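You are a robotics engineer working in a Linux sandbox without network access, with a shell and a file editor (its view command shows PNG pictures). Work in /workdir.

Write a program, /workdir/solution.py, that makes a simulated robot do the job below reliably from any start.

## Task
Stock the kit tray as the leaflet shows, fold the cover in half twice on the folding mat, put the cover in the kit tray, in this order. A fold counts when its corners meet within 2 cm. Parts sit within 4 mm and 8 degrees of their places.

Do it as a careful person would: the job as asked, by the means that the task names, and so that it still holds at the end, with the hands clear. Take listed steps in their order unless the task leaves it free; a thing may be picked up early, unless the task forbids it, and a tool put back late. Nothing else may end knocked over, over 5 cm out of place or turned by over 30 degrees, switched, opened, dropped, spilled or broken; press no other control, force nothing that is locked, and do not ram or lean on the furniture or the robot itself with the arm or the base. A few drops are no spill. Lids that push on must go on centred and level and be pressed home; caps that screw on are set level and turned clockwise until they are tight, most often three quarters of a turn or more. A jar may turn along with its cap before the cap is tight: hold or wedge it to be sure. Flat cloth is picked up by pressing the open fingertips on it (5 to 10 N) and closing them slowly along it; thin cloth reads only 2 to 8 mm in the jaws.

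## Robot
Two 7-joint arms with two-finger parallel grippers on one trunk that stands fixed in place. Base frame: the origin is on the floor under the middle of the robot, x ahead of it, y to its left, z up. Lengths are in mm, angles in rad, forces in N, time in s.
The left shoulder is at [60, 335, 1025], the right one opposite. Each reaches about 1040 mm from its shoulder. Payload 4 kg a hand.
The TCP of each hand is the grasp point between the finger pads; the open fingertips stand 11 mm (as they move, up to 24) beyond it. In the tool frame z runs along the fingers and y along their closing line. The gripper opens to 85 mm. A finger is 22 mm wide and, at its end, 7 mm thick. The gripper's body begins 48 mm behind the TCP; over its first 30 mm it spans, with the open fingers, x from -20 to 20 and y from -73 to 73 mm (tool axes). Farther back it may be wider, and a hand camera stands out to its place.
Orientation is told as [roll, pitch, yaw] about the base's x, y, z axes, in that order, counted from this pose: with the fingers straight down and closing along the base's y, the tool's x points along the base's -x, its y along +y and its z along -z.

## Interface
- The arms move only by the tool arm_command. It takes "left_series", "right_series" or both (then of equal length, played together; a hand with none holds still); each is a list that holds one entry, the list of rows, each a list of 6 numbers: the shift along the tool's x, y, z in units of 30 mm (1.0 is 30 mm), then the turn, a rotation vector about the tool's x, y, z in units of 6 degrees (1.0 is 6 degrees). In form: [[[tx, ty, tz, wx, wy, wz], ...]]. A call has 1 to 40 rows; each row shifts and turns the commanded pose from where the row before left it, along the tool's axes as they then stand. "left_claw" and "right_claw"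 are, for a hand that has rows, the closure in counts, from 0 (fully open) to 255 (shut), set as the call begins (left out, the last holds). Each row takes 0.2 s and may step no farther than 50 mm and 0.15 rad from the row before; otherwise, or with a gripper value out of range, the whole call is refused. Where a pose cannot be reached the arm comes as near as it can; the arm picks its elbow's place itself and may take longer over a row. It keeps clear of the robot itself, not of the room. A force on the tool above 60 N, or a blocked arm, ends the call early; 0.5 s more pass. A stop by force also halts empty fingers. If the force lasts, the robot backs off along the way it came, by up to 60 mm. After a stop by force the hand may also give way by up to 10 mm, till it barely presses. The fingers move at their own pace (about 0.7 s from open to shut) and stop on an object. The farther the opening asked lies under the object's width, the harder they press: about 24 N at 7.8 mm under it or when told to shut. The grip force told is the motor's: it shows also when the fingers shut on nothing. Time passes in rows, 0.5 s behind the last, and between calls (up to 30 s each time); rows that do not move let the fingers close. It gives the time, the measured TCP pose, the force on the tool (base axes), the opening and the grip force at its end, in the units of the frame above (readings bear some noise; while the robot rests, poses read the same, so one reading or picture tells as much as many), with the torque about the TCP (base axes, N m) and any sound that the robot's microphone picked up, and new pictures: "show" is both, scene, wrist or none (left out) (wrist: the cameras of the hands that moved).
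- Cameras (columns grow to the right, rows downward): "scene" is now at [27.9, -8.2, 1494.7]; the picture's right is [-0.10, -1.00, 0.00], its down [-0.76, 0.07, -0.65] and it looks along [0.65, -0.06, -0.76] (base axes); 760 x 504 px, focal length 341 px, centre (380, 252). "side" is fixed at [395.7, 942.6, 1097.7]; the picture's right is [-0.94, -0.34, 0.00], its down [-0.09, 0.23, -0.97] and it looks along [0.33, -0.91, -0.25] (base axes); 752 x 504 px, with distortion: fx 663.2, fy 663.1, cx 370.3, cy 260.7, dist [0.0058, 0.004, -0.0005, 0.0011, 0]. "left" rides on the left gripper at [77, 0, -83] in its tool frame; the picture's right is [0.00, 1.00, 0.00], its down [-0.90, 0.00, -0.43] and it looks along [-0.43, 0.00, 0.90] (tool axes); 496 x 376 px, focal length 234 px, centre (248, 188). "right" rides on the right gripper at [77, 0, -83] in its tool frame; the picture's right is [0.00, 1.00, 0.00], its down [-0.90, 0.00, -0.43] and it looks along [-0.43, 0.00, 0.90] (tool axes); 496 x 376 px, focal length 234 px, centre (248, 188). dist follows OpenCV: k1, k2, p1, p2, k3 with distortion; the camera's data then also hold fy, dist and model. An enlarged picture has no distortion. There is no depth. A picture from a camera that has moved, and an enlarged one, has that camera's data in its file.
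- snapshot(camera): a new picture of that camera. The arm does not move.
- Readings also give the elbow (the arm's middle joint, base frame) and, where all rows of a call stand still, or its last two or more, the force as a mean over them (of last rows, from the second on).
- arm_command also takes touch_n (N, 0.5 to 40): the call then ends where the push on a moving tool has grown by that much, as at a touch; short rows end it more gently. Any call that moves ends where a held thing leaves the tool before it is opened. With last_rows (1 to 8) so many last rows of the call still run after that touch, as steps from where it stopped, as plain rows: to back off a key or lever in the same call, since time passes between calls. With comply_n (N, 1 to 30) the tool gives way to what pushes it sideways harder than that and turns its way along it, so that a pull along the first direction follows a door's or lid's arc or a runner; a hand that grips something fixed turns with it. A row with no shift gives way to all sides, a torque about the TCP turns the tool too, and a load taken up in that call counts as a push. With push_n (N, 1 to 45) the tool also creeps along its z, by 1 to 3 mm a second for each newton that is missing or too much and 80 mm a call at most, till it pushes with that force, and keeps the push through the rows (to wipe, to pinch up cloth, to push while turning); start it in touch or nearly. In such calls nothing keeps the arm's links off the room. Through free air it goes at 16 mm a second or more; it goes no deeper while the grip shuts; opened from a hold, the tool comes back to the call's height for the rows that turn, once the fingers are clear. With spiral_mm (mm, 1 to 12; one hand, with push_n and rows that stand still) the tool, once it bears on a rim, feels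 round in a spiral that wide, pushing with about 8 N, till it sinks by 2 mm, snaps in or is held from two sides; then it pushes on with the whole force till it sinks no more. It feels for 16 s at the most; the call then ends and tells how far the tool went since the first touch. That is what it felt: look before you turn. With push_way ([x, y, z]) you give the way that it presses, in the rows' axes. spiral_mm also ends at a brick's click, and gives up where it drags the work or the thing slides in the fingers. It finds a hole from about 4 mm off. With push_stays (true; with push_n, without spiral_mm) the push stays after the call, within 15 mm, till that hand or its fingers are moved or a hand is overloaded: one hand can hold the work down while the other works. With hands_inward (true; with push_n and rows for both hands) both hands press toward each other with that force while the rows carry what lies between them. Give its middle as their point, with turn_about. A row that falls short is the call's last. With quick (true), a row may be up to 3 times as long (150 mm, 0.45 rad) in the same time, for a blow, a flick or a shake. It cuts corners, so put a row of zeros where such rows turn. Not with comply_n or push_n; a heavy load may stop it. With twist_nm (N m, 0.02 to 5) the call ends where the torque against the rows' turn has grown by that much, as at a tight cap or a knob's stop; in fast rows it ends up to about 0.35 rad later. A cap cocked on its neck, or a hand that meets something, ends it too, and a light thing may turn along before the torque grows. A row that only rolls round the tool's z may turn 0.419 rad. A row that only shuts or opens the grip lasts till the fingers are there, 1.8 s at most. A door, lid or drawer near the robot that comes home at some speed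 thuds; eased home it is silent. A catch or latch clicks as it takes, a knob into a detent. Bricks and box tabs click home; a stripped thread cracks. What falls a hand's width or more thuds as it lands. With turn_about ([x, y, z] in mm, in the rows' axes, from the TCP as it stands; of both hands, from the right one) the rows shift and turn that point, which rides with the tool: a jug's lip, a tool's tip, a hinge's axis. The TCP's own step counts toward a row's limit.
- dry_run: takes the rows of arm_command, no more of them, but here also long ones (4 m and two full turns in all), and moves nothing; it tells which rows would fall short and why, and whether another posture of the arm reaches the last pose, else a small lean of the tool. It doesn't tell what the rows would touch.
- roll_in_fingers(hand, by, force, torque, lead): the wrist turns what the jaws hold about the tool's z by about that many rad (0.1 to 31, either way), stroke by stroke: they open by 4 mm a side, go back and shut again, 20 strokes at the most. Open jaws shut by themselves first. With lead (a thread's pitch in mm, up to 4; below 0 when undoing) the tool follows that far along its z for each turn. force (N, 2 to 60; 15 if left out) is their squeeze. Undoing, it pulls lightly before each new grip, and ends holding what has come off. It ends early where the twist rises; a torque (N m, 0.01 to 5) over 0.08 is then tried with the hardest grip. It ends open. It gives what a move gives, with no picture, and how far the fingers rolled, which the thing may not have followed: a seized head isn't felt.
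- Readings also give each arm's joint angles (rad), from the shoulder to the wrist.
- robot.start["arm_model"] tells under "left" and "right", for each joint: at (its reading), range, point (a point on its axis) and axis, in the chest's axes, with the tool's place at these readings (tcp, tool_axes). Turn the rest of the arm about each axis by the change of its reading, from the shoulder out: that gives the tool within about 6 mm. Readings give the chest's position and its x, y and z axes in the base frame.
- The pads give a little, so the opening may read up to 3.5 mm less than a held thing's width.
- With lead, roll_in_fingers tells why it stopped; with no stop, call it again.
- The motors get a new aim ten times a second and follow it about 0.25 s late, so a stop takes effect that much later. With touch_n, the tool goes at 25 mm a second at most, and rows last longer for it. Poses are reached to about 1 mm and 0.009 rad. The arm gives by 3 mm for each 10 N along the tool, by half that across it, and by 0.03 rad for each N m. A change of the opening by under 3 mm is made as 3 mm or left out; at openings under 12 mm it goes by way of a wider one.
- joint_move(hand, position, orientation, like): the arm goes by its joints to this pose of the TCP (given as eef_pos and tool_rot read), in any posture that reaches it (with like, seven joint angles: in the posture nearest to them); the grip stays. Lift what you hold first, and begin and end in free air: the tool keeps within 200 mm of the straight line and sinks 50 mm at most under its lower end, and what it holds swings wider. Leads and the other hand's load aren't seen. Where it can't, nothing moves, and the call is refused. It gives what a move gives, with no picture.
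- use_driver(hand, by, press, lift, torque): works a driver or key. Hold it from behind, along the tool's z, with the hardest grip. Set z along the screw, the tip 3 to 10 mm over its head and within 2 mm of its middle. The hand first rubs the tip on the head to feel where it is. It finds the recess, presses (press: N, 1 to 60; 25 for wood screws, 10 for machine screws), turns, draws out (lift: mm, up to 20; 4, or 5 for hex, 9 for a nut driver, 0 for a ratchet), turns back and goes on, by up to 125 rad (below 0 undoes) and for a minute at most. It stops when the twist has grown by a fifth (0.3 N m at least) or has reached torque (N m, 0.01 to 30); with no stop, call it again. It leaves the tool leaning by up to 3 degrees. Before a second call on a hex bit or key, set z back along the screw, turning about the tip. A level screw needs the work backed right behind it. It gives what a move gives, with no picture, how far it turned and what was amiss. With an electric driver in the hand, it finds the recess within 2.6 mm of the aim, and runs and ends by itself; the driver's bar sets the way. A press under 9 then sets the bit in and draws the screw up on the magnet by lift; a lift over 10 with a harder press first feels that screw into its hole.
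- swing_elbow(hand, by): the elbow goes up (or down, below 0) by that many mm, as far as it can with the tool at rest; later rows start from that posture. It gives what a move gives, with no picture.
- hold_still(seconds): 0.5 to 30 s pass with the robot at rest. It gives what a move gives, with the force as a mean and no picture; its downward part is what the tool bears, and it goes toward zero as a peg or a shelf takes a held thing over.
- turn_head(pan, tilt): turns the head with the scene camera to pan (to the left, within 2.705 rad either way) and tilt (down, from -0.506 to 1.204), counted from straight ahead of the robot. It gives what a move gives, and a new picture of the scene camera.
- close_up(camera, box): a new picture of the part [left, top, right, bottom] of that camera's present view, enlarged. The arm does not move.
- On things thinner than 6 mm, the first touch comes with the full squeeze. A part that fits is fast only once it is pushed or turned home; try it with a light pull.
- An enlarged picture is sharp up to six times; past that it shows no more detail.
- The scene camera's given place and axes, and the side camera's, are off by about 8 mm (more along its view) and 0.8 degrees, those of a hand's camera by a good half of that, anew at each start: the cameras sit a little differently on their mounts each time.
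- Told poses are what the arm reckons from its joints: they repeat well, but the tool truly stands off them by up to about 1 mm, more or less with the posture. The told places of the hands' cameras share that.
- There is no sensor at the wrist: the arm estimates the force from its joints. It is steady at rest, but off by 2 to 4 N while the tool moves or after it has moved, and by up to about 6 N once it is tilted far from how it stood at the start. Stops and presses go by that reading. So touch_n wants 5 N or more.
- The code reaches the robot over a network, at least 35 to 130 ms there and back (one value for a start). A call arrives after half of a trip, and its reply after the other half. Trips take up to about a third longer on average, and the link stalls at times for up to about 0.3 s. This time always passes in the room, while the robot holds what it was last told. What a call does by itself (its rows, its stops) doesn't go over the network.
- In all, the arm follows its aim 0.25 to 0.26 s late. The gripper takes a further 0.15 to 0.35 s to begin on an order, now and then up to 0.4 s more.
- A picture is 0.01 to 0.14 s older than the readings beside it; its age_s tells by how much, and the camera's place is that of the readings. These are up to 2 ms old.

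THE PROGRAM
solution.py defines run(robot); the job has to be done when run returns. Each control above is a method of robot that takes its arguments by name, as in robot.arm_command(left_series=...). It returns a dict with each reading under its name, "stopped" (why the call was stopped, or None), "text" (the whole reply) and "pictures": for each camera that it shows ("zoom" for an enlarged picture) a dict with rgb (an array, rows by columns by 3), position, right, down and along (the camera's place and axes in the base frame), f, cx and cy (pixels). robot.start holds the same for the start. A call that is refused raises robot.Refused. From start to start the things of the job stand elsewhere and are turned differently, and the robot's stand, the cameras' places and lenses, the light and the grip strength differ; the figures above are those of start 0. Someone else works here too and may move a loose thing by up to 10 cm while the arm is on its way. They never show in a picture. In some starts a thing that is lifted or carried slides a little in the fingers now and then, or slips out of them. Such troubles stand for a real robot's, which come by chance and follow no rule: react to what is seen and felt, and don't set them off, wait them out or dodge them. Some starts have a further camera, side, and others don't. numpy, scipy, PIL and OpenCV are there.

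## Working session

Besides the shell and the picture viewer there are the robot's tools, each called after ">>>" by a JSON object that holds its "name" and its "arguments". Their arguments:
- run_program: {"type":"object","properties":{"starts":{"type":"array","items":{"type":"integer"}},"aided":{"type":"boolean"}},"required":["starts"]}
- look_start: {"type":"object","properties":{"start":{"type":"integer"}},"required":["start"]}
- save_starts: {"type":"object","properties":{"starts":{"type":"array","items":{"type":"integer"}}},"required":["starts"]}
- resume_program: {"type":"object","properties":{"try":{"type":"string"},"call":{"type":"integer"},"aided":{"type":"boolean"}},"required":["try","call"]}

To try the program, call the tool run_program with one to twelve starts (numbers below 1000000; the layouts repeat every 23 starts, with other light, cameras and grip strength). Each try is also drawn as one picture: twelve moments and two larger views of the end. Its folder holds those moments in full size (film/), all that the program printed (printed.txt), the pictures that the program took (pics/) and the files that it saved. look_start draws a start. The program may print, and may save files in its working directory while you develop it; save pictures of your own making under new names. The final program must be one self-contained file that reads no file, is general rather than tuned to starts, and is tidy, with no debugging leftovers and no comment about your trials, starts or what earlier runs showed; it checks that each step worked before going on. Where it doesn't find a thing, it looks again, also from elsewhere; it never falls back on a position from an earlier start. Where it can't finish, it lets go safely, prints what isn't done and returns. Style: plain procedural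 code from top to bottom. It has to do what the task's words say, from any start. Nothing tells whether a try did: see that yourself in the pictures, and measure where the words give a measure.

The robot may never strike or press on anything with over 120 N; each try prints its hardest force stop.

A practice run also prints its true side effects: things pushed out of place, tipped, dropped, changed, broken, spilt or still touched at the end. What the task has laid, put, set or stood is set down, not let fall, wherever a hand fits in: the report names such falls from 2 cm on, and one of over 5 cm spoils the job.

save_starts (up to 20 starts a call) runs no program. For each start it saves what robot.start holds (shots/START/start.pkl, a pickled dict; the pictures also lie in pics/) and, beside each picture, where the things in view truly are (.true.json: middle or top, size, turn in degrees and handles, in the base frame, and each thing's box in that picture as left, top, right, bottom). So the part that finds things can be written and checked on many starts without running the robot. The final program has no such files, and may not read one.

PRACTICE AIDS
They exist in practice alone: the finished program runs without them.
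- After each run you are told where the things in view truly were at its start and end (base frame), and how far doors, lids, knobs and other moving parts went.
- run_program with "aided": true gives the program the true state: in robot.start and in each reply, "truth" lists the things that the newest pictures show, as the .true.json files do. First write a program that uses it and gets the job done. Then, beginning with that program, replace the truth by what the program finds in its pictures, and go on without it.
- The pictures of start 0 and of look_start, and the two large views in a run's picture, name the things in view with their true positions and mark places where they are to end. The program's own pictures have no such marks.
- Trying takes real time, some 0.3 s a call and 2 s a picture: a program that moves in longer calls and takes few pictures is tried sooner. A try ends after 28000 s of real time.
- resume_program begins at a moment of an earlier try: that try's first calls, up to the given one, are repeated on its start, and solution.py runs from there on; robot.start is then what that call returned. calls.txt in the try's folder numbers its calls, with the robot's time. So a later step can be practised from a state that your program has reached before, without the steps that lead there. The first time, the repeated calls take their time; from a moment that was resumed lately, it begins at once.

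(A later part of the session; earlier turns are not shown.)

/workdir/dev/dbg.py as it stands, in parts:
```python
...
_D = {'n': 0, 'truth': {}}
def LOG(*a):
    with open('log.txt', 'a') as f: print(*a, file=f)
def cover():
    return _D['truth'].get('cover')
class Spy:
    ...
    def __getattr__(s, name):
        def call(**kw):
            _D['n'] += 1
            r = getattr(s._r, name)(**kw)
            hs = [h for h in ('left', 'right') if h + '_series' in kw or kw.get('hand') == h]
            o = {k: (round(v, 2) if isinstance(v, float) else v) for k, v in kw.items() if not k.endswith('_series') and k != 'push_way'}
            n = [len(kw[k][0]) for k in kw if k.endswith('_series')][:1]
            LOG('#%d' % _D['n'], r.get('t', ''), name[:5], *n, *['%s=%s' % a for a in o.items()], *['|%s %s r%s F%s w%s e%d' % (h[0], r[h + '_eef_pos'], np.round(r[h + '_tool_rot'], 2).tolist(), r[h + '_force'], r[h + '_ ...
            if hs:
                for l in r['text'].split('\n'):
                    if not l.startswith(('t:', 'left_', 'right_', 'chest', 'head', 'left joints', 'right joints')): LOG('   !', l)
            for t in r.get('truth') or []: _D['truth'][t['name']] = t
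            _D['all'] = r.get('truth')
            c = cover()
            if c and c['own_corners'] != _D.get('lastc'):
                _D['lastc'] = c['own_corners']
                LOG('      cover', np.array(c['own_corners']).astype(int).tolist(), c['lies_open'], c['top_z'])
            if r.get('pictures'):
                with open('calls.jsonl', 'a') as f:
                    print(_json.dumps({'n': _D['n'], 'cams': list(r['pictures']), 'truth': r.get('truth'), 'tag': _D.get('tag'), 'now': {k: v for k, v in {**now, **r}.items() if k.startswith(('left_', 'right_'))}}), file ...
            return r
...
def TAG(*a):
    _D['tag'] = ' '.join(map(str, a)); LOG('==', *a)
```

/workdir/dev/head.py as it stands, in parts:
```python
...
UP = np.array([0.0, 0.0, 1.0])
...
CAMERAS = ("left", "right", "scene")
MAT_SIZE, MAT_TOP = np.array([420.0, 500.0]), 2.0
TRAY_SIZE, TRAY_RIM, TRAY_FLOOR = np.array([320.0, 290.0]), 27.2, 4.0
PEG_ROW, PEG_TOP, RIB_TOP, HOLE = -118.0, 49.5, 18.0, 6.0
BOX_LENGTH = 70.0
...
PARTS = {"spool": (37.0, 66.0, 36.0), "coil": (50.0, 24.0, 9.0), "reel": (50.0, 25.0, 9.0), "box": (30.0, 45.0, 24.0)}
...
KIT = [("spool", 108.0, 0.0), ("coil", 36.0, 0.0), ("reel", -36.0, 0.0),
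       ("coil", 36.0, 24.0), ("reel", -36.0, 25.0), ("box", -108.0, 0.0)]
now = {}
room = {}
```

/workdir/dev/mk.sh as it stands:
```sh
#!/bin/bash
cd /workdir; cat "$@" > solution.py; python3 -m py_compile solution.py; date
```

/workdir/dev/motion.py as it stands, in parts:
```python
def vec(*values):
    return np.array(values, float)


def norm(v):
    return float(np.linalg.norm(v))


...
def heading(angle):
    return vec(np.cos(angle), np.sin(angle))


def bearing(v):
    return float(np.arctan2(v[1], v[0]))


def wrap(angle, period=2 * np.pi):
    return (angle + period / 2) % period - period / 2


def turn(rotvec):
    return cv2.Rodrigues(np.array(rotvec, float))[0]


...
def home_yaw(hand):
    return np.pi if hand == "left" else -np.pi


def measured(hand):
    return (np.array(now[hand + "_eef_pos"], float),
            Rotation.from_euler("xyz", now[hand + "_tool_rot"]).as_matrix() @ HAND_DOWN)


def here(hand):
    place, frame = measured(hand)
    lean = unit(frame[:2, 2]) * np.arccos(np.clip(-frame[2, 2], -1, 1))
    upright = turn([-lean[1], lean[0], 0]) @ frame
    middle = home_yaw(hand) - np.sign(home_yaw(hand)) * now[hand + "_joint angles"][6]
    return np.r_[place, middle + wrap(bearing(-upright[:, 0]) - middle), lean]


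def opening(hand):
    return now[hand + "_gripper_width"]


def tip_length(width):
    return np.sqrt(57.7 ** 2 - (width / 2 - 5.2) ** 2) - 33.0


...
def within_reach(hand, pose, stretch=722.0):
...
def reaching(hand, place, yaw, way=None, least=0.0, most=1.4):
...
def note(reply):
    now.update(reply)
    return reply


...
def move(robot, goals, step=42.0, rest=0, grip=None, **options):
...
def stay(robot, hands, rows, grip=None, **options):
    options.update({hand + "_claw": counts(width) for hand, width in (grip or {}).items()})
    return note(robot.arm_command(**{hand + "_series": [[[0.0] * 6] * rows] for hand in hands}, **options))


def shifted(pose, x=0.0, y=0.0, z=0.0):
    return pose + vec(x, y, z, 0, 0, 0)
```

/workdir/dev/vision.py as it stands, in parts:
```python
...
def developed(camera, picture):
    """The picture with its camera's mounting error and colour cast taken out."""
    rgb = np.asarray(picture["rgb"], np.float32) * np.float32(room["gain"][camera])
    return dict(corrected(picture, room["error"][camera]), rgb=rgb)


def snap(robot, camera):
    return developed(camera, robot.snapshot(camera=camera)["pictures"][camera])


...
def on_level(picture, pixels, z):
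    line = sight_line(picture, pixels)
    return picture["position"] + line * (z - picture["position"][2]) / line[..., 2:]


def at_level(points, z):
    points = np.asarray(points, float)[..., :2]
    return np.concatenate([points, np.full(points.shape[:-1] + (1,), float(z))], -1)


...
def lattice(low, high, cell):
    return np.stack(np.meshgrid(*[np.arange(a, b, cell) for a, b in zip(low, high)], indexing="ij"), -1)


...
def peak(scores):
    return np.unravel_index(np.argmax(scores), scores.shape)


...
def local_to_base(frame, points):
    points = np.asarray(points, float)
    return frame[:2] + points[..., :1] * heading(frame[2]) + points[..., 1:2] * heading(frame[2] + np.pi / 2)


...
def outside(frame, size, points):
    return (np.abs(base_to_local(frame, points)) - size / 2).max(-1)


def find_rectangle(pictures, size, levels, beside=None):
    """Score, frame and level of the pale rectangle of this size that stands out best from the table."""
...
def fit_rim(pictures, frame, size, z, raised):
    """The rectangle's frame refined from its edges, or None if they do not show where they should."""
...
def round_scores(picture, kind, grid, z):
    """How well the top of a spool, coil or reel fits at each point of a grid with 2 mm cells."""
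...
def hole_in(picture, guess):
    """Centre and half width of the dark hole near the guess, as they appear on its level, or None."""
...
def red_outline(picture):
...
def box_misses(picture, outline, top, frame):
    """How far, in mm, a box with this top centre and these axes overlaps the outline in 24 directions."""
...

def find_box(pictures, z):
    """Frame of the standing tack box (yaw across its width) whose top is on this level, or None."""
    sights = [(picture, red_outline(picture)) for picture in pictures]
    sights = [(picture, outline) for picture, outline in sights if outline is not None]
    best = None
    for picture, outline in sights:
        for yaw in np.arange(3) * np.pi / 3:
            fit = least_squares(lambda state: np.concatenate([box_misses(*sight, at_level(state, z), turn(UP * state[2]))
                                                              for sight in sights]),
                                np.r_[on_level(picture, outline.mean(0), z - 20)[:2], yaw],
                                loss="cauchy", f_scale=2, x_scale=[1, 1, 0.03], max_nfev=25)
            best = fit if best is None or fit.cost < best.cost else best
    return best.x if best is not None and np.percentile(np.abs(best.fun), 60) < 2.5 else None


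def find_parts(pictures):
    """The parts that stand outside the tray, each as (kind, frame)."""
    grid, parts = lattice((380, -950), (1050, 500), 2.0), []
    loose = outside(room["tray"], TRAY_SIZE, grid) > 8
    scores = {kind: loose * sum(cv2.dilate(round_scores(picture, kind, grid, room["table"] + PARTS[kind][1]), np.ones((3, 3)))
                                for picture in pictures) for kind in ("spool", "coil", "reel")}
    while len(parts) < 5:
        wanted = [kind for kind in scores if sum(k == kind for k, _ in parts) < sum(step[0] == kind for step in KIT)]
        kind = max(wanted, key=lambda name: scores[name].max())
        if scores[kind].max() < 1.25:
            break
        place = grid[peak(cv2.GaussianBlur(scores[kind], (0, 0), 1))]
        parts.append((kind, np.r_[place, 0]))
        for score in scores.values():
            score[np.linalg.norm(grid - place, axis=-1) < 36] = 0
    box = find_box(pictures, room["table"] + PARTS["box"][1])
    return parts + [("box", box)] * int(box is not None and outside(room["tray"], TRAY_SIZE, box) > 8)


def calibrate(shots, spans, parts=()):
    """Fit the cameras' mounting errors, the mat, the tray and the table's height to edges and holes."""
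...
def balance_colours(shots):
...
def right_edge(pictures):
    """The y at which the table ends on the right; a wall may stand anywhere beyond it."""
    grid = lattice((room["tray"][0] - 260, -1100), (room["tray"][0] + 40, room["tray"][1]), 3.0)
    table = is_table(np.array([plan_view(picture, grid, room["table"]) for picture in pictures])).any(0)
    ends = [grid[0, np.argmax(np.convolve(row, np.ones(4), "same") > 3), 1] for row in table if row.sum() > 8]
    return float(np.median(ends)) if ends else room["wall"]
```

View /workdir/view/a.png

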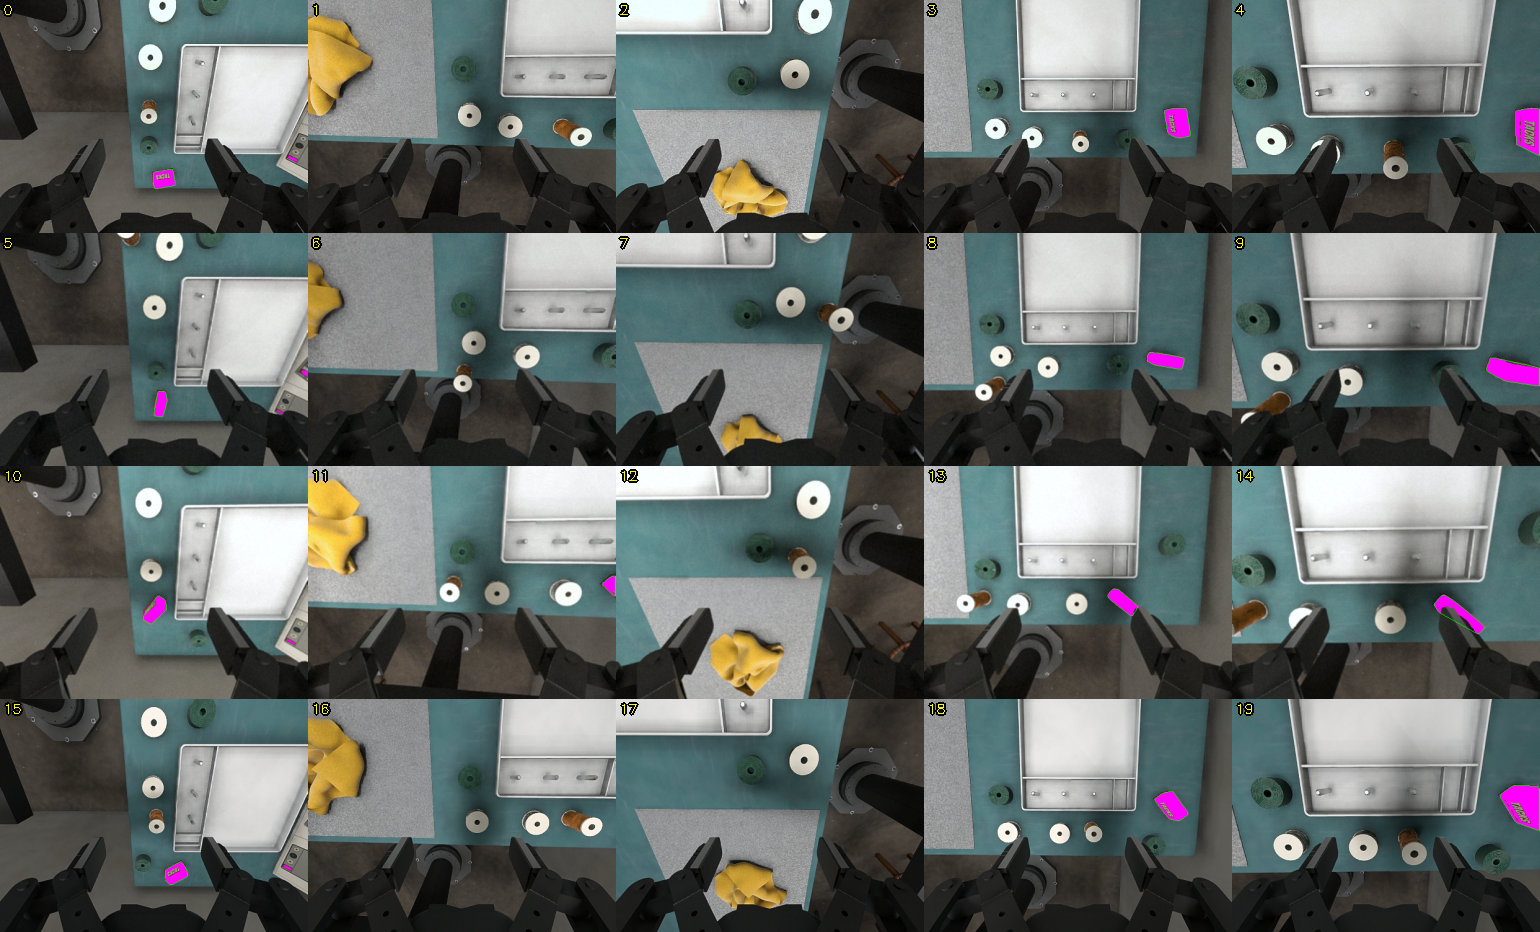

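```bash
cd /workdir; python3 - <<'E'
s=open('/workdir/dev/vision.py').read()
a=s.index('def find_box('); b=s.index('def find_parts')
s=s[:a]+'''def find_box(pictures, z):
    """Frame of the standing tack box (yaw across its width) whose top is on this level, or None."""
    fits = []
    for picture in pictures:
        outline = red_outline(picture)
        for yaw in np.arange(0 if outline is None else 3) * np.pi / 3:
            fits.append(least_squares(lambda state: box_misses(picture, outline, at_level(state, z), turn(UP * state[2])),
                                      np.r_[on_level(picture, outline.mean(0), z - 20)[:2], yaw],
                                      loss="soft_l1", x_scale=[1, 1, 0.03], max_nfev=25))
    best = min(fits, key=lambda fit: fit.cost, default=None)
    return best.x if best is not None and np.percentile(np.abs(best.fun), 80) < 2.5 else None


'''+s[b:]
open('/workdir/dev/vision.py','w').write(s)
E
cat > dev/survey.py <<'E'


def over_tray(x, y, z, yaw, lean=0.0):
    """A pose of the right hand given in the tray's frame, leaning towards its camera's side."""
    yaw += room["tray"][2]
    return np.r_[local_to_base(room["tray"], (x, y)), room["table"] + z, yaw, -lean * heading(yaw)]


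def parked(hand):
    return vec(430, 600 if hand == "left" else -300, room["table"] + 260, home_yaw(hand), 0, 0)


def face_head(robot, place):
    pan = bearing(place[:2] - vec(30, 0))
    return note(robot.turn_head(pan=pan, tilt=0.83))["pictures"]["scene"]


def find_mat_and_tray(robot):
    pictures = [developed(camera, robot.start["pictures"][camera]) for camera in CAMERAS]
    for side in (0, 500, -500, None):
        score, mat, level = find_rectangle(pictures, MAT_SIZE, np.arange(650, 850, 15))
        if score > 0.5:
            score, tray, _ = find_rectangle(pictures, TRAY_SIZE, [level + 20], mat)
            if score > 0.4:
                room.update(mat=mat, tray=tray, table=level - MAT_TOP)
                return
        if side is None:
            raise RuntimeError("the folding mat and the kit tray were not found")
        pictures.append(developed("scene", face_head(robot, vec(720, side))))


def survey(robot):
    """Look at the table from several sides, calibrate the cameras on it and list the loose parts."""
    find_mat_and_tray(robot)
    room["wall"] = room["tray"][1] - 300
    room["scene"] = face_head(robot, room["mat"][:2] - vec(0, 120))
    mat, table, shots = room["mat"], room["table"], []
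    lefts = [reaching("left", vec(mat[0] + x, mat[1] + y, table + z), yaw, least=lean) for x, y, z, yaw, lean in
             ((-70, 150, 280, 1.6, 0), (-130, 120, 290, 3.1, 0.35), (-150, 200, 150, 3.1, 0.2), (-70, 0, 280, 4.6, 0))]
    rights = [over_tray(*pose) for pose in ((-208, 110, 300, -1.57), (-240, -150, 280, -3.14, 0.3), (-190, 0, 170, -3.14, 0.25),
                                            (-208, -50, 290, -4.6), (-240, 150, 280, -3.14, 0.3))]
    for left, right in zip(lefts + [None], rights):
        move(robot, {"left": parked("left") if left is None else left, "right": right}, rest=2, grip={"left": 85, "right": 85})
        shots += [(hand, robot.snapshot(camera=hand)["pictures"][hand]) for hand in ("right", "left")[:1 + (left is not None)]]
    shots.append(("scene", robot.snapshot(camera="scene")["pictures"]["scene"]))
    balance_colours(shots)
    calibrate(shots, (36, 16))
    views = [developed(camera, picture) for camera, picture in shots if camera == "right"]
    if calibrate(shots, (9, 9), find_parts(views)) > 0.6:
        raise RuntimeError("the cameras could not be calibrated on the mat and the tray")
    views = [developed(camera, picture) for camera, picture in shots if camera == "right"]
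    room.update(wall=right_edge(views), parts=find_parts(views))


def look_again(robot, height=280):
    """Find the tray and the loose parts anew, from three places above them."""
    views = []
    for y in (150, 0, -150):
        pose = over_tray(-240, y, height, -np.pi, 0.3)
        pose[1] = max(pose[1], room["wall"] + 150)
        move(robot, {"right": pose}, rest=2)
        views.append(snap(robot, "right"))
    level = room["table"] + TRAY_RIM
    score, tray, _ = find_rectangle(views, TRAY_SIZE, [level], room["mat"])
    tray = fit_rim(views, tray, TRAY_SIZE, level, True) if score > 0.3 else None
    if tray is not None:
        room["tray"] = tray
    room["parts"] = find_parts(views)
E
cat > dev/stock.py <<'E'


def hand_points(pose, width):
    """Points on the outside of the fingers, the wrist and the hand camera."""
    tip, half = tip_length(width), width / 2
    slices = ((tip, 11, half + 7), (tip - 18, 11, half + 9), (tip - 38, 15, half + 22), (-48, 20, 71), (-78, 20, 71))
    points = [(a * x, b * y, z) for z, x, y in slices for a in (-1, 0, 1) for b in (-1, 1)]
    points += [(*radius * heading(angle), z) for z, radius in ((-80, 38), (-150, 47), (-310, 52)) for angle in np.arange(0, 6.2, 0.4)]
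    points += [(x, y, z) for x in (60, 80, 98) for y in (-16, 0, 16) for z in (-60, -105)]
    return pose[:3] + np.array(points) @ axes(pose).T


def gap_to(points, kind, frame, foot=0.0):
    width, height, _ = PARTS[kind]
    if kind == "box":
        beside = outside(frame, vec(width, BOX_LENGTH), points)
    else:
        beside = np.linalg.norm(points[:, :2] - frame[:2], axis=1) - width / 2
    return np.maximum(beside, points[:, 2] - room["table"] - foot - height).min()


def clearance(pose, width, others, over_table):
    points = hand_points(pose, width)
    gaps = [points[:, 1].min() - room["wall"]] + [gap_to(points, *part) for part in others]
    gaps += [gap_to(points, kind, place_in_tray(y), TRAY_FLOOR + foot) for kind, y, foot in room["stocked"]]
    if over_table:
        gaps.append(np.maximum(outside(room["tray"], TRAY_SIZE, points), points[:, 2] - room["table"] - TRAY_RIM).min())
    return min(gaps)


def place_in_tray(y):
    return np.r_[local_to_base(room["tray"], (PEG_ROW, y)), room["tray"][2] + np.pi / 2]


def grasp_pose(kind, frame, yaw, lean, width):
    """The pose whose fingertips hold the part standing on the table at this frame."""
    pose = np.r_[frame[:2], room["table"] + PARTS[kind][2], yaw, -lean * heading(yaw)]
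    height = tip_length(width) * np.cos(lean)
    return shifted(pose, z=height + 5 * abs(lean))


def plan_grasp(kind, frame, others):
    """Yaw, lean, width across the jaws and opening of the best grasp: clear, upright and near the placing yaw."""
    if kind == "box":
        ways = [(wrap(frame[2], np.pi / 2) - quarter * np.pi / 2) for quarter in range(5)]
        ways = [(yaw, BOX_LENGTH if abs(np.cos(yaw - frame[2])) > 0.5 else PARTS[kind][0]) for yaw in ways]
    else:
        ways = [(yaw, PARTS[kind][0]) for yaw in -np.pi / 12 * np.arange(2, 21)]
    best = (np.inf, None)
    for yaw, width in ways:
        for lean in (0, 0.1, -0.1, 0.2, -0.2, 0.3, 0.45, 0.6) if -5.4 < yaw < -0.1 else ():
            for spare in (18, 10):
                pose, jaws = grasp_pose(kind, frame, yaw, lean, width), min(width + spare, 85)
                cost = (25 * abs(lean) + abs(yaw + (np.pi if kind == "box" else np.pi / 2)) - 0.2 * spare
                        + 12 * (width == BOX_LENGTH) - 2 * min(clearance(pose, jaws, others, True), 7))
                if cost < best[0] and within_reach("right", shifted(pose, z=70)):
                    best = cost, (yaw, lean, width, jaws)
    return best[1]


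def spot_part(picture, kind, frame, radius):
    """The part's frame if the picture shows it within this distance of where it is expected."""
    level = room["table"] + PARTS[kind][1]
    if kind == "box":
        found = find_box([picture], level)
    else:
        grid = lattice(frame[:2] - 50, frame[:2] + 50, 2.0)
        scores = round_scores(picture, kind, grid, level) * (np.linalg.norm(grid - frame[:2], axis=-1) < radius)
        hole = hole_in(picture, at_level(grid[peak(scores)], level)) if scores.max() > 0.3 else None
        found = None if hole is None else np.r_[hole[0][:2], 0]
    return found if found is not None and norm(found[:2] - frame[:2]) < radius else None


def rise(robot, height):
    pose = here("right")
    top = vec(*pose[:2], max(pose[2], room["table"] + height))
    steps = [shifted(pose, z=min(70, top[2] - pose[2]))]
    steps.append(np.r_[top, pose[3:]] if within_reach("right", np.r_[top, pose[3:]]) else np.r_[top - vec(25, 0, 0), pose[3:]])
    return move(robot, {"right": steps})


def pick_part(robot, kind):
    """Grip a loose part of this kind. Gives the width held and its top's centre in the tool's axes, or None."""
    choices = [part for part in room["parts"] if part[0] == kind]
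    plans = [(part, plan_grasp(*part, [other for other in room["parts"] if other is not part])) for part in choices]
    plans = [(part, plan) for part, plan in plans if plan is not None]
    if not plans:
        return None
    part, (yaw, lean, width, jaws) = min(plans, key=lambda entry: abs(entry[1][1]))
    frame, top = part[1], room["table"] + PARTS[kind][1]
    LOG('plan', kind, frame, yaw, lean, width, jaws)
    pose = grasp_pose(kind, frame, yaw, lean, width)
    route = [shifted(pose, y=max(0, room["wall"] + 190 - pose[1]), z=110), shifted(pose, z=70)]
    if not within_reach("right", route[0]):
        route[0] = shifted(route[0], x=-25)
    for radius, drop in ((10, top + 10 - (pose[2] - tip_length(jaws))), (5, 0)):
        if not move(robot, {"right": route}, rest=2, grip={"right": jaws}):
            return None
        picture = snap(robot, "right")
        found = spot_part(picture, kind, frame, radius)
        LOG('spot', found)
        if found is None:
            return None
        yaw += wrap(found[2] - frame[2], np.pi)
        frame, pose = found, grasp_pose(kind, found, yaw, lean, width)
        route = [shifted(pose, z=drop)]
    move(robot, {"right": pose}, step=10, touch_n=8)
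    if now["stopped"]:
        return None
    stay(robot, ["right"], 4, grip={"right": 0})
    if abs(opening("right") - width) > 6:
        stay(robot, ["right"], 3, grip={"right": jaws})
        return None
    room["parts"] = [other for other in room["parts"] if other is not part]
    place, frame_now = measured("right")
    grip = frame_now.T @ (at_level(frame, top) - place) * [1, 0, 1]
    room["held"] = dict(kind=kind, width=width, jaws=opening("right"), lean=lean, top=grip, hole=HOLE,
                        axes=frame_now.T @ turn(UP * (yaw + np.pi / 2 * (width != BOX_LENGTH))))
    check_hold(robot, picture, True)
    return room["held"]


def check_hold(robot, picture, standing=False):
    """Measure where the held part's top is in the tool's axes; False if it is gone or askew."""
    held = room["held"]
    if abs(opening("right") - held["jaws"]) > 5:
        return False
    place, frame = measured("right")
    top, lie = place + frame @ held["top"], frame @ held["axes"]
    if held["kind"] == "box":
        picture = snap(robot, "right")
        outline = red_outline(picture)
        if outline is None:
            return False
        fit = least_squares(lambda s: box_misses(picture, outline, top + frame @ s[:3], turn(frame[:, 1] * s[3]) @ lie),
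                            np.zeros(4), loss="soft_l1", x_scale=[1, 1, 1, 0.03])
        LOG('hold box', held["top"], fit.x, np.percentile(np.abs(fit.fun), 80))
        held["top"] = (held["top"] + fit.x[:3]) * [1, 0, 1]
        return True
    picture = developed("right", robot.close_up(camera="right", box=[158, 170, 338, 330])["pictures"]["zoom"])
    hole = hole_in(picture, top)
    if hole is None:
        LOG('hold none')
        return False
    if standing:
        held["hole"] = hole[1]
    top = picture["position"] + (hole[0] - picture["position"]) * held["hole"] / hole[1]
    LOG('hold', held["top"], 'level', frame.T @ (hole[0] - place), 'ranged', frame.T @ (top - place), '%.3f' % hole[1])
    if standing:
        held["top"] = frame.T @ (hole[0] - place)
    return True


def holding_at(place, foot, yaw):
    """The pose that puts the held part's foot on this level over the place."""
    held = room["held"]
    pose = np.r_[place[:2], foot + PARTS[held["kind"]][1], yaw, -held["lean"] * heading(yaw)]
    pose[:3] -= axes(pose) @ held["top"]
    return pose


def let_go(robot):
    stay(robot, ["right"], 3, grip={"right": min(room["held"]["width"] + 8, 85)})
    room["held"] = None
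    rise(robot, 150)


def set_down(robot):
    """Stand the held part on the freest spot in front of the tray."""
    spots = [local_to_base(room["tray"], (-220, y)) for y in range(-160, 200, 20)]
    spot = max(spots, key=lambda spot: min([norm(spot - frame[:2]) for _, frame in room["parts"]] + [130]) - norm(spot - here("right")[:2]) / 50)
    yaw = -np.pi / 2 if room["held"]["width"] == BOX_LENGTH else -np.pi
    rise(robot, 150)
    move(robot, {"right": [holding_at(spot, room["table"] + 90, yaw), holding_at(spot, room["table"] + 22, yaw)]})
    move(robot, {"right": holding_at(spot, room["table"] - 8, yaw)}, step=4, touch_n=6)
    let_go(robot)


def seat_part(robot, y, foot):
    """Carry the held part to its place in the tray and slide it home. True if it got there."""
    held, floor = room["held"], room["table"] + TRAY_FLOOR + foot
    entry = room["table"] + (TRAY_RIM if held["kind"] == "box" else PEG_TOP)
    yaws = [-np.pi] if held["kind"] == "box" else [-np.pi / 2, -1.5 * np.pi]
    yaw = min(yaws, key=lambda yaw: abs(yaw - here("right")[3]) - min(8, clearance(
        holding_at(place_in_tray(y), floor + 30 * (foot > 0), yaw + room["tray"][2]), held["width"], room["parts"], False)))
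    rise(robot, 135)
    away = shifted(here("right"), y=max(0, room["wall"] + 190 - here("right")[1]))
    view = over_tray(-150, -40, 160, yaw, 0.1) if held["kind"] == "box" else over_tray(PEG_ROW, -43 * np.sin(yaw), 160, yaw, 0.1)
    if not move(robot, {"right": [away, view]}, rest=2):
        return False
    picture = snap(robot, "right")
    tray = fit_rim([picture], room["tray"], TRAY_SIZE, room["table"] + TRAY_RIM, True)
    LOG('tray', room["tray"], tray)
    if tray is None:
        return False
    room["tray"], yaw = tray, yaw + tray[2]
    place = place_in_tray(y)
    move(robot, {"right": [holding_at(place, room["table"] + 85, yaw), holding_at(place, entry + 6, yaw)]}, rest=2)
    if not check_hold(robot, picture):
        return False
    move(robot, {"right": holding_at(place, entry + 4, yaw)}, rest=1)
    seat = holding_at(place, floor, yaw)
    LOG('seat', seat)
    move(robot, {"right": shifted(seat, z=-5)}, step=5, touch_n=7)
    if here("right")[2] > seat[2] + 4:
        stay(robot, ["right"], 3, push_n=10, spiral_mm=5, push_way=(axes(seat).T @ -UP).tolist())
    LOG('seated', here("right") - seat)
    return abs(here("right")[2] - seat[2]) < 4.5


def stock_tray(robot):
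    for kind, y, foot in KIT:
        for attempt in range(7):
            TAG(kind, y, foot, attempt)
            held = pick_part(robot, kind)
            if held and held["width"] != BOX_LENGTH and seat_part(robot, y, foot):
                let_go(robot)
                room["stocked"].append((kind, y, foot))
                break
            if held and opening("right") > 15:
                set_down(robot)
            room["held"] = None
            rise(robot, 150)
            look_again(robot, 280 - 40 * (attempt % 2))
        else:
            raise RuntimeError("the %s could not be put into the tray" % kind)


def begin(robot):
    note(robot.start)
    room.update(arm_model=robot.start["arm_model"], wall=-560.0, stocked=[], held=None,
                error={camera: np.zeros(6) for camera in CAMERAS}, gain={camera: np.ones(3) for camera in CAMERAS})
E
cat > dev/exp4.py <<'E'


def run(robot):
    robot = Spy(robot); begin(robot)
    try:
        survey(robot)
        LOG('ROOM', {k: v for k, v in room.items() if k not in ('arm_model', 'scene')})
        stock_tray(robot)
        TAG('end'); look_again(robot)
    except RuntimeError as e:
        print('not done', e)
    print('calls', _D['n'], now['t'])
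E
python3 - <<'E'
s=open('/workdir/dev/dbg.py').read()
s=s.replace('''            c = cover()
''','''            if room.get('held') and r.get('truth'):
                pl, fr = measured('right')
                for t in r['truth']:
                    if t['name'].endswith(room['held']['kind']) and norm(np.array(t['centre']) - pl) < 70: LOG('      inhand', fr.T @ (np.array(t['centre']) - pl), t['centre'], 'tilt', t.get('tilt'))
            c = cover()
''')
s=s.replace("LOG('#%d' % _D['n'], r.get('t', '')","(hs or name == 'close_up') and LOG('#%d' % _D['n'], r.get('t', '')")
open('/workdir/dev/dbg.py','w').write(s)
E
dev/mk.sh dev/head.py dev/motion.py dev/dbg.py dev/vision.py dev/survey.py dev/stock.py dev/exp4.py
```

```text
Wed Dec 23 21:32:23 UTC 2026
```

>>> {"name": "run_program", "arguments": {"starts": [0,6,13,21], "aided": true}}

```text
start 0: the program ran to its end; ended at 111 s after 83 calls; force stops 0; side effects: none; picture: runs/008_start0/film.png
truly, at the start (base frame, mm): thread spool middle [547.0, -353.0, 773.0], turned 141.0 degrees; webbing coil middle [675.0, -124.0, 752.0], turned -157.0 degrees; piping reel middle [575.0, -138.0, 752.0], turned -118.0 degrees; webbing coil middle [545.0, -474.0, 752.0], turned -28.0 degrees; piping reel middle [551.0, -230.0, 752.0], turned 92.0 degrees; tack box middle [592.0, -597.0, 762.0], turned 103.0 degrees; cover middle [692.0, 199.0, 764.0], its own corners [[776.0, 234.0, 743.0], [728.0, 108.0, 743.0], [747.0, 175.0, 790.0], [626.0, 341.0, 748.0]], 23% lying open; kit tray top [818.0, -348.0, 744.0], turned -90.0 degrees; kit tray middle [778.0, -348.0, 765.0], turned -90.0 degrees
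truly, at the end (base frame, mm): thread spool middle [594.0, -319.0, 759.0], turned -169.0 degrees; webbing coil middle [675.0, -124.0, 752.0], turned -157.0 degrees; piping reel middle [575.0, -138.0, 752.0], turned -118.0 degrees; webbing coil middle [545.0, -474.0, 752.0], turned -28.0 degrees; piping reel middle [551.0, -230.0, 752.0], turned 92.0 degrees; tack box middle [592.0, -597.0, 762.0], turned 103.0 degrees; cover middle [692.0, 199.0, 764.0], its own corners [[776.0, 234.0, 743.0], [728.0, 108.0, 743.0], [747.0, 175.0, 790.0], [626.0, 341.0, 748.0]], 23% lying open; folding mat top [718.0, 192.0, 742.0], turned -90.0 degrees; kit tray top [818.0, -348.0, 744.0], turned -90.0 degrees; kit tray middle [778.0, -348.0, 765.0], turned -90.0 degrees
not done the spool could not be put into the tray
calls 83 110.6

start 6: the program ran to its end; ended at 203 s after 143 calls; force stops 0; side effects: none; picture: runs/008_start6/film.png
truly, at the start (base frame, mm): thread spool middle [571.0, -280.0, 773.0], turned 165.0 degrees; webbing coil middle [546.0, -72.0, 754.0], turned 170.0 degrees; piping reel middle [564.0, -202.0, 752.0], turned 96.0 degrees; webbing coil middle [565.0, -393.0, 752.0], turned -99.0 degrees; piping reel middle [719.0, -145.0, 752.0], turned 79.0 degrees; tack box middle [615.0, -622.0, 762.0], turned 85.0 degrees; cover middle [666.0, 175.0, 764.0], its own corners [[763.0, 180.0, 743.0], [676.0, 77.0, 743.0], [688.0, 103.0, 776.0], [675.0, 334.0, 743.0]], 24% lying open; folding mat top [718.0, 192.0, 742.0], turned -90.0 degrees; kit tray top [818.0, -348.0, 744.0], turned -90.0 degrees; kit tray middle [778.0, -348.0, 765.0], turned -90.0 degrees
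truly, at the end (base frame, mm): thread spool middle [652.0, -241.0, 777.0], turned 163.0 degrees; webbing coil middle [546.0, -72.0, 754.0], turned 170.0 degrees; piping reel middle [564.0, -202.0, 752.0], turned 96.0 degrees; webbing coil middle [653.0, -313.0, 756.0], turned -96.0 degrees; piping reel middle [719.0, -145.0, 752.0], turned 79.0 degrees; tack box middle [615.0, -622.0, 762.0], turned 85.0 degrees; cover middle [666.0, 175.0, 764.0], its own corners [[763.0, 180.0, 743.0], [676.0, 77.0, 743.0], [688.0, 103.0, 776.0], [675.0, 334.0, 743.0]], 24% lying open; folding mat top [718.0, 192.0, 742.0], turned -90.0 degrees; kit tray top [811.0, -348.0, 744.0], turned -90.0 degrees; kit tray middle [771.0, -348.0, 765.0], turned -90.0 degrees
not done the reel could not be put into the tray
calls 143 203.1

start 13: the program ran to its end; ended at 182 s after 132 calls; force stops 0; side effects: none; picture: runs/008_start13/film.png
truly, at the start (base frame, mm): thread spool middle [628.0, -588.0, 773.0], turned -25.0 degrees; webbing coil middle [688.0, -87.0, 752.0], turned -101.0 degrees; piping reel middle [612.0, -156.0, 752.0], turned -15.0 degrees; webbing coil middle [551.0, -501.0, 752.0], turned 123.0 degrees; piping reel middle [531.0, -313.0, 752.0], turned 7.0 degrees; tack box middle [526.0, -604.0, 762.0], turned -178.0 degrees; cover middle [708.0, 252.0, 769.0], its own corners [[805.0, 252.0, 743.0], [704.0, 158.0, 743.0], [751.0, 161.0, 759.0], [677.0, 367.0, 745.0]], 21% lying open; kit tray top [818.0, -348.0, 744.0], turned -90.0 degrees; kit tray middle [778.0, -348.0, 765.0], turned -90.0 degrees
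truly, at the end (base frame, mm): thread spool middle [649.0, -240.0, 777.0], turned -25.0 degrees; webbing coil middle [649.0, -312.0, 781.0], turned -101.0 degrees; piping reel middle [648.0, -384.0, 756.0], turned -18.0 degrees; webbing coil middle [647.0, -311.0, 756.0], turned 126.0 degrees; piping reel middle [648.0, -385.0, 781.0], turned 8.0 degrees; tack box middle [650.0, -456.0, 766.0], turned 89.0 degrees; cover middle [708.0, 252.0, 769.0], its own corners [[805.0, 252.0, 743.0], [704.0, 158.0, 743.0], [751.0, 161.0, 759.0], [677.0, 367.0, 745.0]], 21% lying open; kit tray top [806.0, -348.0, 744.0], turned -90.0 degrees; kit tray middle [766.0, -348.0, 765.0], turned -90.0 degrees
calls 132 181.2

start 21: the program ran to its end; ended at 92 s after 75 calls; force stops 0; side effects: none; picture: runs/008_start21/film.png
truly, at the start (base frame, mm): thread spool middle [607.0, -534.0, 773.0], turned -93.0 degrees; webbing coil middle [640.0, -23.0, 752.0], turned 90.0 degrees; piping reel middle [565.0, -142.0, 752.0], turned -94.0 degrees; webbing coil middle [557.0, -305.0, 752.0], turned 178.0 degrees; piping reel middle [534.0, -221.0, 752.0], turned -144.0 degrees; tack box middle [603.0, -450.0, 762.0], turned 177.0 degrees; cover middle [674.0, 373.0, 763.0], its own corners [[758.0, 374.0, 743.0], [680.0, 270.0, 743.0], [698.0, 325.0, 791.0], [619.0, 486.0, 743.0]], 22% lying open; folding mat top [718.0, 292.0, 742.0], turned -90.0 degrees; kit tray top [818.0, -248.0, 744.0], turned -90.0 degrees
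truly, at the end (base frame, mm): thread spool middle [687.0, -500.0, 773.0], turned -92.0 degrees; webbing coil middle [640.0, -23.0, 752.0], turned 90.0 degrees; piping reel middle [565.0, -142.0, 752.0], turned -94.0 degrees; webbing coil middle [557.0, -305.0, 752.0], turned 178.0 degrees; piping reel middle [534.0, -221.0, 752.0], turned -144.0 degrees; tack box middle [603.0, -450.0, 762.0], turned 177.0 degrees; cover middle [674.0, 373.0, 763.0], its own corners [[758.0, 374.0, 743.0], [680.0, 270.0, 743.0], [698.0, 325.0, 791.0], [619.0, 486.0, 743.0]], 22% lying open; folding mat top [718.0, 292.0, 742.0], turned -90.0 degrees; kit tray top [818.0, -248.0, 744.0], turned -90.0 degrees
not done the spool could not be put into the tray
calls 75 92.0
```

```bash
cd /workdir; grep -v cover runs/008_start0/log.txt | cut -c1-260 | sed -n 1,75p
```

```text
#2 6.3 arm_c 14 left_claw=0 right_claw=0 |l [656.2, 351.7, 1017.5] r[0.0, 0.0, 1.6] F[0.0, -0.5, -0.2] w85.1 e365 |r [560.0, -233.9, 1038.0] r[-0.0, 0.0, -1.57] F[-0.3, 0.0, -1.0] w85.1 e-407
#5 10.3 arm_c 16 left_claw=0 right_claw=0 |l [596.0, 322.0, 1028.3] r[-0.01, 0.35, 3.1] F[0.6, 0.6, -0.1] w85.1 e323 |r [526.3, -493.8, 1018.3] r[0.0, 0.3, 3.14] F[0.8, 0.1, 0.0] w85.1 e-439
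#8 12.6 arm_c 7 left_claw=0 right_claw=0 |l [576.1, 402.1, 887.6] r[-0.03, 0.2, 3.09] F[0.6, -1.3, -0.5] w85.1 e351 |r [578.5, -343.7, 907.5] r[0.0, 0.25, -3.14] F[0.2, 1.0, -1.2] w85.1 e-410
#11 16.4 arm_c 15 left_claw=0 right_claw=0 |l [655.9, 201.7, 1018.2] r[0.0, 0.0, -1.68] F[-1.0, -0.1, -1.2] w85.1 e222 |r [559.2, -394.3, 1028.8] r[0.0, 0.0, 1.68] F[-0.2, 1.2, -1.7] w85.1 e-377
#14 20.5 arm_c 16 left_claw=0 right_claw=0 |l [429.4, 599.2, 997.6] r[0.0, -0.0, -3.14] F[-1.9, 0.2, -0.8] w85.1 e406 |r [527.5, -193.5, 1018.0] r[-0.0, 0.3, -3.14] F[-0.3, 0.1, -2.1] w85.1 e-343
ROOM {'wall': -668.0, 'stocked': [], 'held': None, 'error': {'left': array([-2.77,  1.99,  6.66,  0.86, -3.78,  0.84]), 'right': array([-0.1 ,  2.37, -3.88, -2.53, -3.76,  7.1 ]), 'scene': array([ 3.17, -4.31, -3.68, -8.04,  1.63,  0.9 ])}, 'gain': {'left': ar
== spool 108.0 0.0 0
plan spool [ 546. -354.    0.] -1.5707963267948966 0 37.0 55.0
#17 28.6 arm_c 17 right_claw=90 |r [546.3, -355.3, 870.6] r[0.0, 0.0, -1.57] F[-1.3, -0.1, -0.6] w55.0 e-476
spot [ 547.43 -354.55    0.  ]
#19 29.9 arm_c 3 right_claw=90 |r [548.3, -354.6, 836.2] r[0.0, 0.0, -1.57] F[0.2, 0.8, -1.2] w55.0 e-481
spot None
#21 31.3 arm_c 3 |r [547.4, -354.5, 890.2] r[0.0, 0.0, -1.57] F[0.8, 1.0, -0.9] w55.0 e-476
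#22 35.1 arm_c 16 |r [538.2, -197.7, 1020.5] r[0.0, 0.3, -3.14] F[0.0, -0.3, -0.3] w55.0 e-341
#24 37.0 arm_c 6 |r [537.3, -348.2, 1020.0] r[-0.0, 0.3, 3.13] F[-0.6, -0.1, -1.2] w55.0 e-379
#26 38.9 arm_c 6 |r [537.2, -498.5, 1019.7] r[-0.0, 0.3, 3.14] F[-1.3, 0.2, -1.5] w55.0 e-428
== spool 108.0 0.0 1
plan spool [ 540. -422.    0.] -1.5707963267948966 0 37.0 55.0
#28 43.9 arm_c 17 right_claw=90 |r [539.3, -421.5, 869.8] r[0.0, 0.0, -1.56] F[-0.4, 1.1, 0.2] w55.0 e-492
spot [ 540.63 -421.24    0.  ]
#30 45.3 arm_c 3 right_claw=90 |r [541.2, -421.4, 836.9] r[-0.0, -0.0, -1.57] F[0.7, 1.2, -0.8] w55.0 e-494
spot [ 540.52 -421.1     0.  ]
#32 47.5 arm_c 4 touch_n=8 |r [540.7, -420.6, 799.3] r[-0.0, -0.0, -1.57] F[-1.1, 0.6, -0.7] w55.0 e-498
#33 49.3 arm_c 4 right_claw=255 |r [540.2, -421.3, 799.5] r[0.0, 0.0, -1.57] F[-1.0, 0.6, -1.4] w38.1 e-499
#34  close camera=right box=[158, 170, 338, 330]
      inhand [ 1.3  -0.27 26.5 ] [540.0, -420.0, 773.0] tilt 0
hold [ 0.2   0.   -6.89] level [ 0.8  -0.03 -6.89] ranged [ 0.8  -0.03 -6.89] 6.188
#35 50.6 arm_c 3 |r [539.5, -421.4, 875.4] r[0.0, 0.0, -1.57] F[0.7, 0.8, -1.7] w38.1 e-489
      inhand [  1.3   -0.05 -49.5 ] [540.0, -420.0, 849.0] tilt 0
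#36 52.2 arm_c 8 |r [631.8, -333.7, 893.9] r[-0.01, 0.08, -1.58] F[-0.9, 0.4, -0.1] w16.6 e-455
   ! stopped in row 5 (right hand): the held thing left the tool; the commanded pose is now the measured one
#37 53.2 arm_c 2 |r [631.8, -333.7, 894.0] r[-0.0, 0.08, -1.58] F[-0.3, 0.1, -1.0] w0.0 e-455
#38 56.8 arm_c 15 |r [556.8, -348.2, 822.3] r[0.0, -0.0, 3.14] F[0.8, 1.0, -0.3] w0.0 e-393
#39 59.1 arm_c 8 touch_n=6 |r [556.1, -348.4, 791.1] r[-0.0, -0.0, -3.14] F[-0.6, 1.2, -1.6] w0.0 e-394
#40 61.1 arm_c 3 right_claw=120 |r [556.4, -348.5, 791.2] r[-0.0, -0.0, -3.14] F[-0.3, 0.9, -1.5] w44.8 e-394
      inhand [ 38.22 -29.12  31.97] [594.0, -319.0, 759.0] tilt 90
#41 62.5 arm_c 3 |r [556.2, -348.2, 891.1] r[-0.0, -0.0, -3.14] F[-1.1, 0.1, -1.1] w44.8 e-389
#42 63.5 arm_c 2 |r [556.0, -348.1, 890.3] r[-0.0, -0.0, -3.14] F[-1.0, 0.0, -1.4] w44.8 e-389
#43 65.5 arm_c 7 |r [538.2, -197.8, 981.0] r[-0.0, 0.3, 3.14] F[0.5, -0.4, -0.9] w44.8 e-320
#45 67.4 arm_c 6 |r [537.4, -348.8, 980.3] r[0.0, 0.3, 3.14] F[0.3, 0.5, -1.2] w44.8 e-367
#47 69.4 arm_c 6 |r [537.4, -497.7, 981.1] r[0.0, 0.3, 3.14] F[-0.8, -0.4, -2.1] w44.8 e-421
== spool 108.0 0.0 2
#49 71.1 arm_c 2 |r [537.4, -497.7, 981.1] r[0.0, 0.3, 3.14] F[-0.8, -0.4, -2.0] w44.8 e-421
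#50 73.8 arm_c 10 |r [537.0, -198.3, 1020.7] r[-0.0, 0.3, 3.14] F[-0.6, -0.4, -0.9] w44.8 e-326
#52 75.7 arm_c 6 |r [537.7, -348.8, 1020.3] r[0.0, 0.3, 3.14] F[0.0, -0.6, -0.7] w44.8 e-362
#54 77.6 arm_c 6 |r [537.2, -498.0, 1019.8] r[0.0, 0.3, 3.14] F[0.1, 0.2, -0.2] w44.5 e-411
== spool 108.0 0.0 3
#56 79.5 arm_c 2 |r [537.3, -497.8, 1019.9] r[0.0, 0.3, -3.14] F[0.2, 0.1, -0.1] w44.5 e-411
#57 82.1 arm_c 10 |r [538.3, -197.6, 981.5] r[-0.0, 0.3, 3.14] F[-0.4, -0.4, -1.5] w44.8 e-320
#59 84.0 arm_c 6 |r [538.1, -348.7, 980.0] r[0.0, 0.3, 3.14] F[0.2, 0.7, -1.2] w44.8 e-371
#61 85.9 arm_c 6 |r [536.7, -497.8, 980.7] r[0.0, 0.3, 3.14] F[-0.9, 0.8, -1.9] w44.5 e-422
== spool 108.0 0.0 4
#63 87.7 arm_c 2 |r [536.8, -497.9, 980.7] r[0.0, 0.3, 3.14] F[-0.9, 0.8, -1.9] w44.5 e-422
#64 90.3 arm_c 10 |r [538.1, -198.0, 1020.0] r[0.0, 0.3, 3.14] F[0.3, -0.7, -0.5] w44.8 e-328
#66 92.2 arm_c 6 |r [537.1, -347.9, 1020.5] r[0.0, 0.3, 3.14] F[-0.5, 0.4, -1.4] w44.8 e-365
#68 94.1 arm_c 6 |r [536.4, -498.7, 1020.2] r[0.0, 0.3, 3.14] F[0.9, -0.7, -0.3] w44.8 e-408
== spool 108.0 0.0 5
#70 95.9 arm_c 2 |r [536.4, -498.5, 1020.2] r[0.0, 0.3, 3.14] F[0.9, -0.6, -0.4] w44.8 e-408
#71 98.5 arm_c 10 |r [539.2, -198.1, 981.0] r[0.0, 0.3, 3.14] F[0.3, -0.7, -1.2] w44.8 e-323
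#73 100.5 arm_c 6 |r [536.9, -348.4, 980.0] r[-0.0, 0.3, 3.14] F[0.2, -0.1, -1.2] w44.5 e-370
#75 102.4 arm_c 6 |r [536.3, -498.3, 980.3] r[-0.0, 0.3, 3.14] F[-1.1, 0.2, -1.0] w44.8 e-422
== spool 108.0 0.0 6
#77 104.1 arm_c 2 |r [536.3, -498.1, 980.3] r[-0.0, 0.3, 3.14] F[-1.2, 0.1, -1.0] w44.8 e-422
#78 106.7 arm_c 10 |r [539.0, -197.2, 1018.9] r[0.0, 0.3, 3.14] F[0.0, 0.2, -0.8] w44.5 e-328
#80 108.7 arm_c 6 |r [537.2, -348.8, 1020.2] r[0.0, 0.3, 3.14] F[-0.2, 0.4, -2.0] w44.8 e-365
#82 110.6 arm_c 6 |r [537.2, -498.0, 1020.2] r[0.0, 0.3, 3.14] F[-0.3, 1.3, -0.5] w44.5 e-408
```

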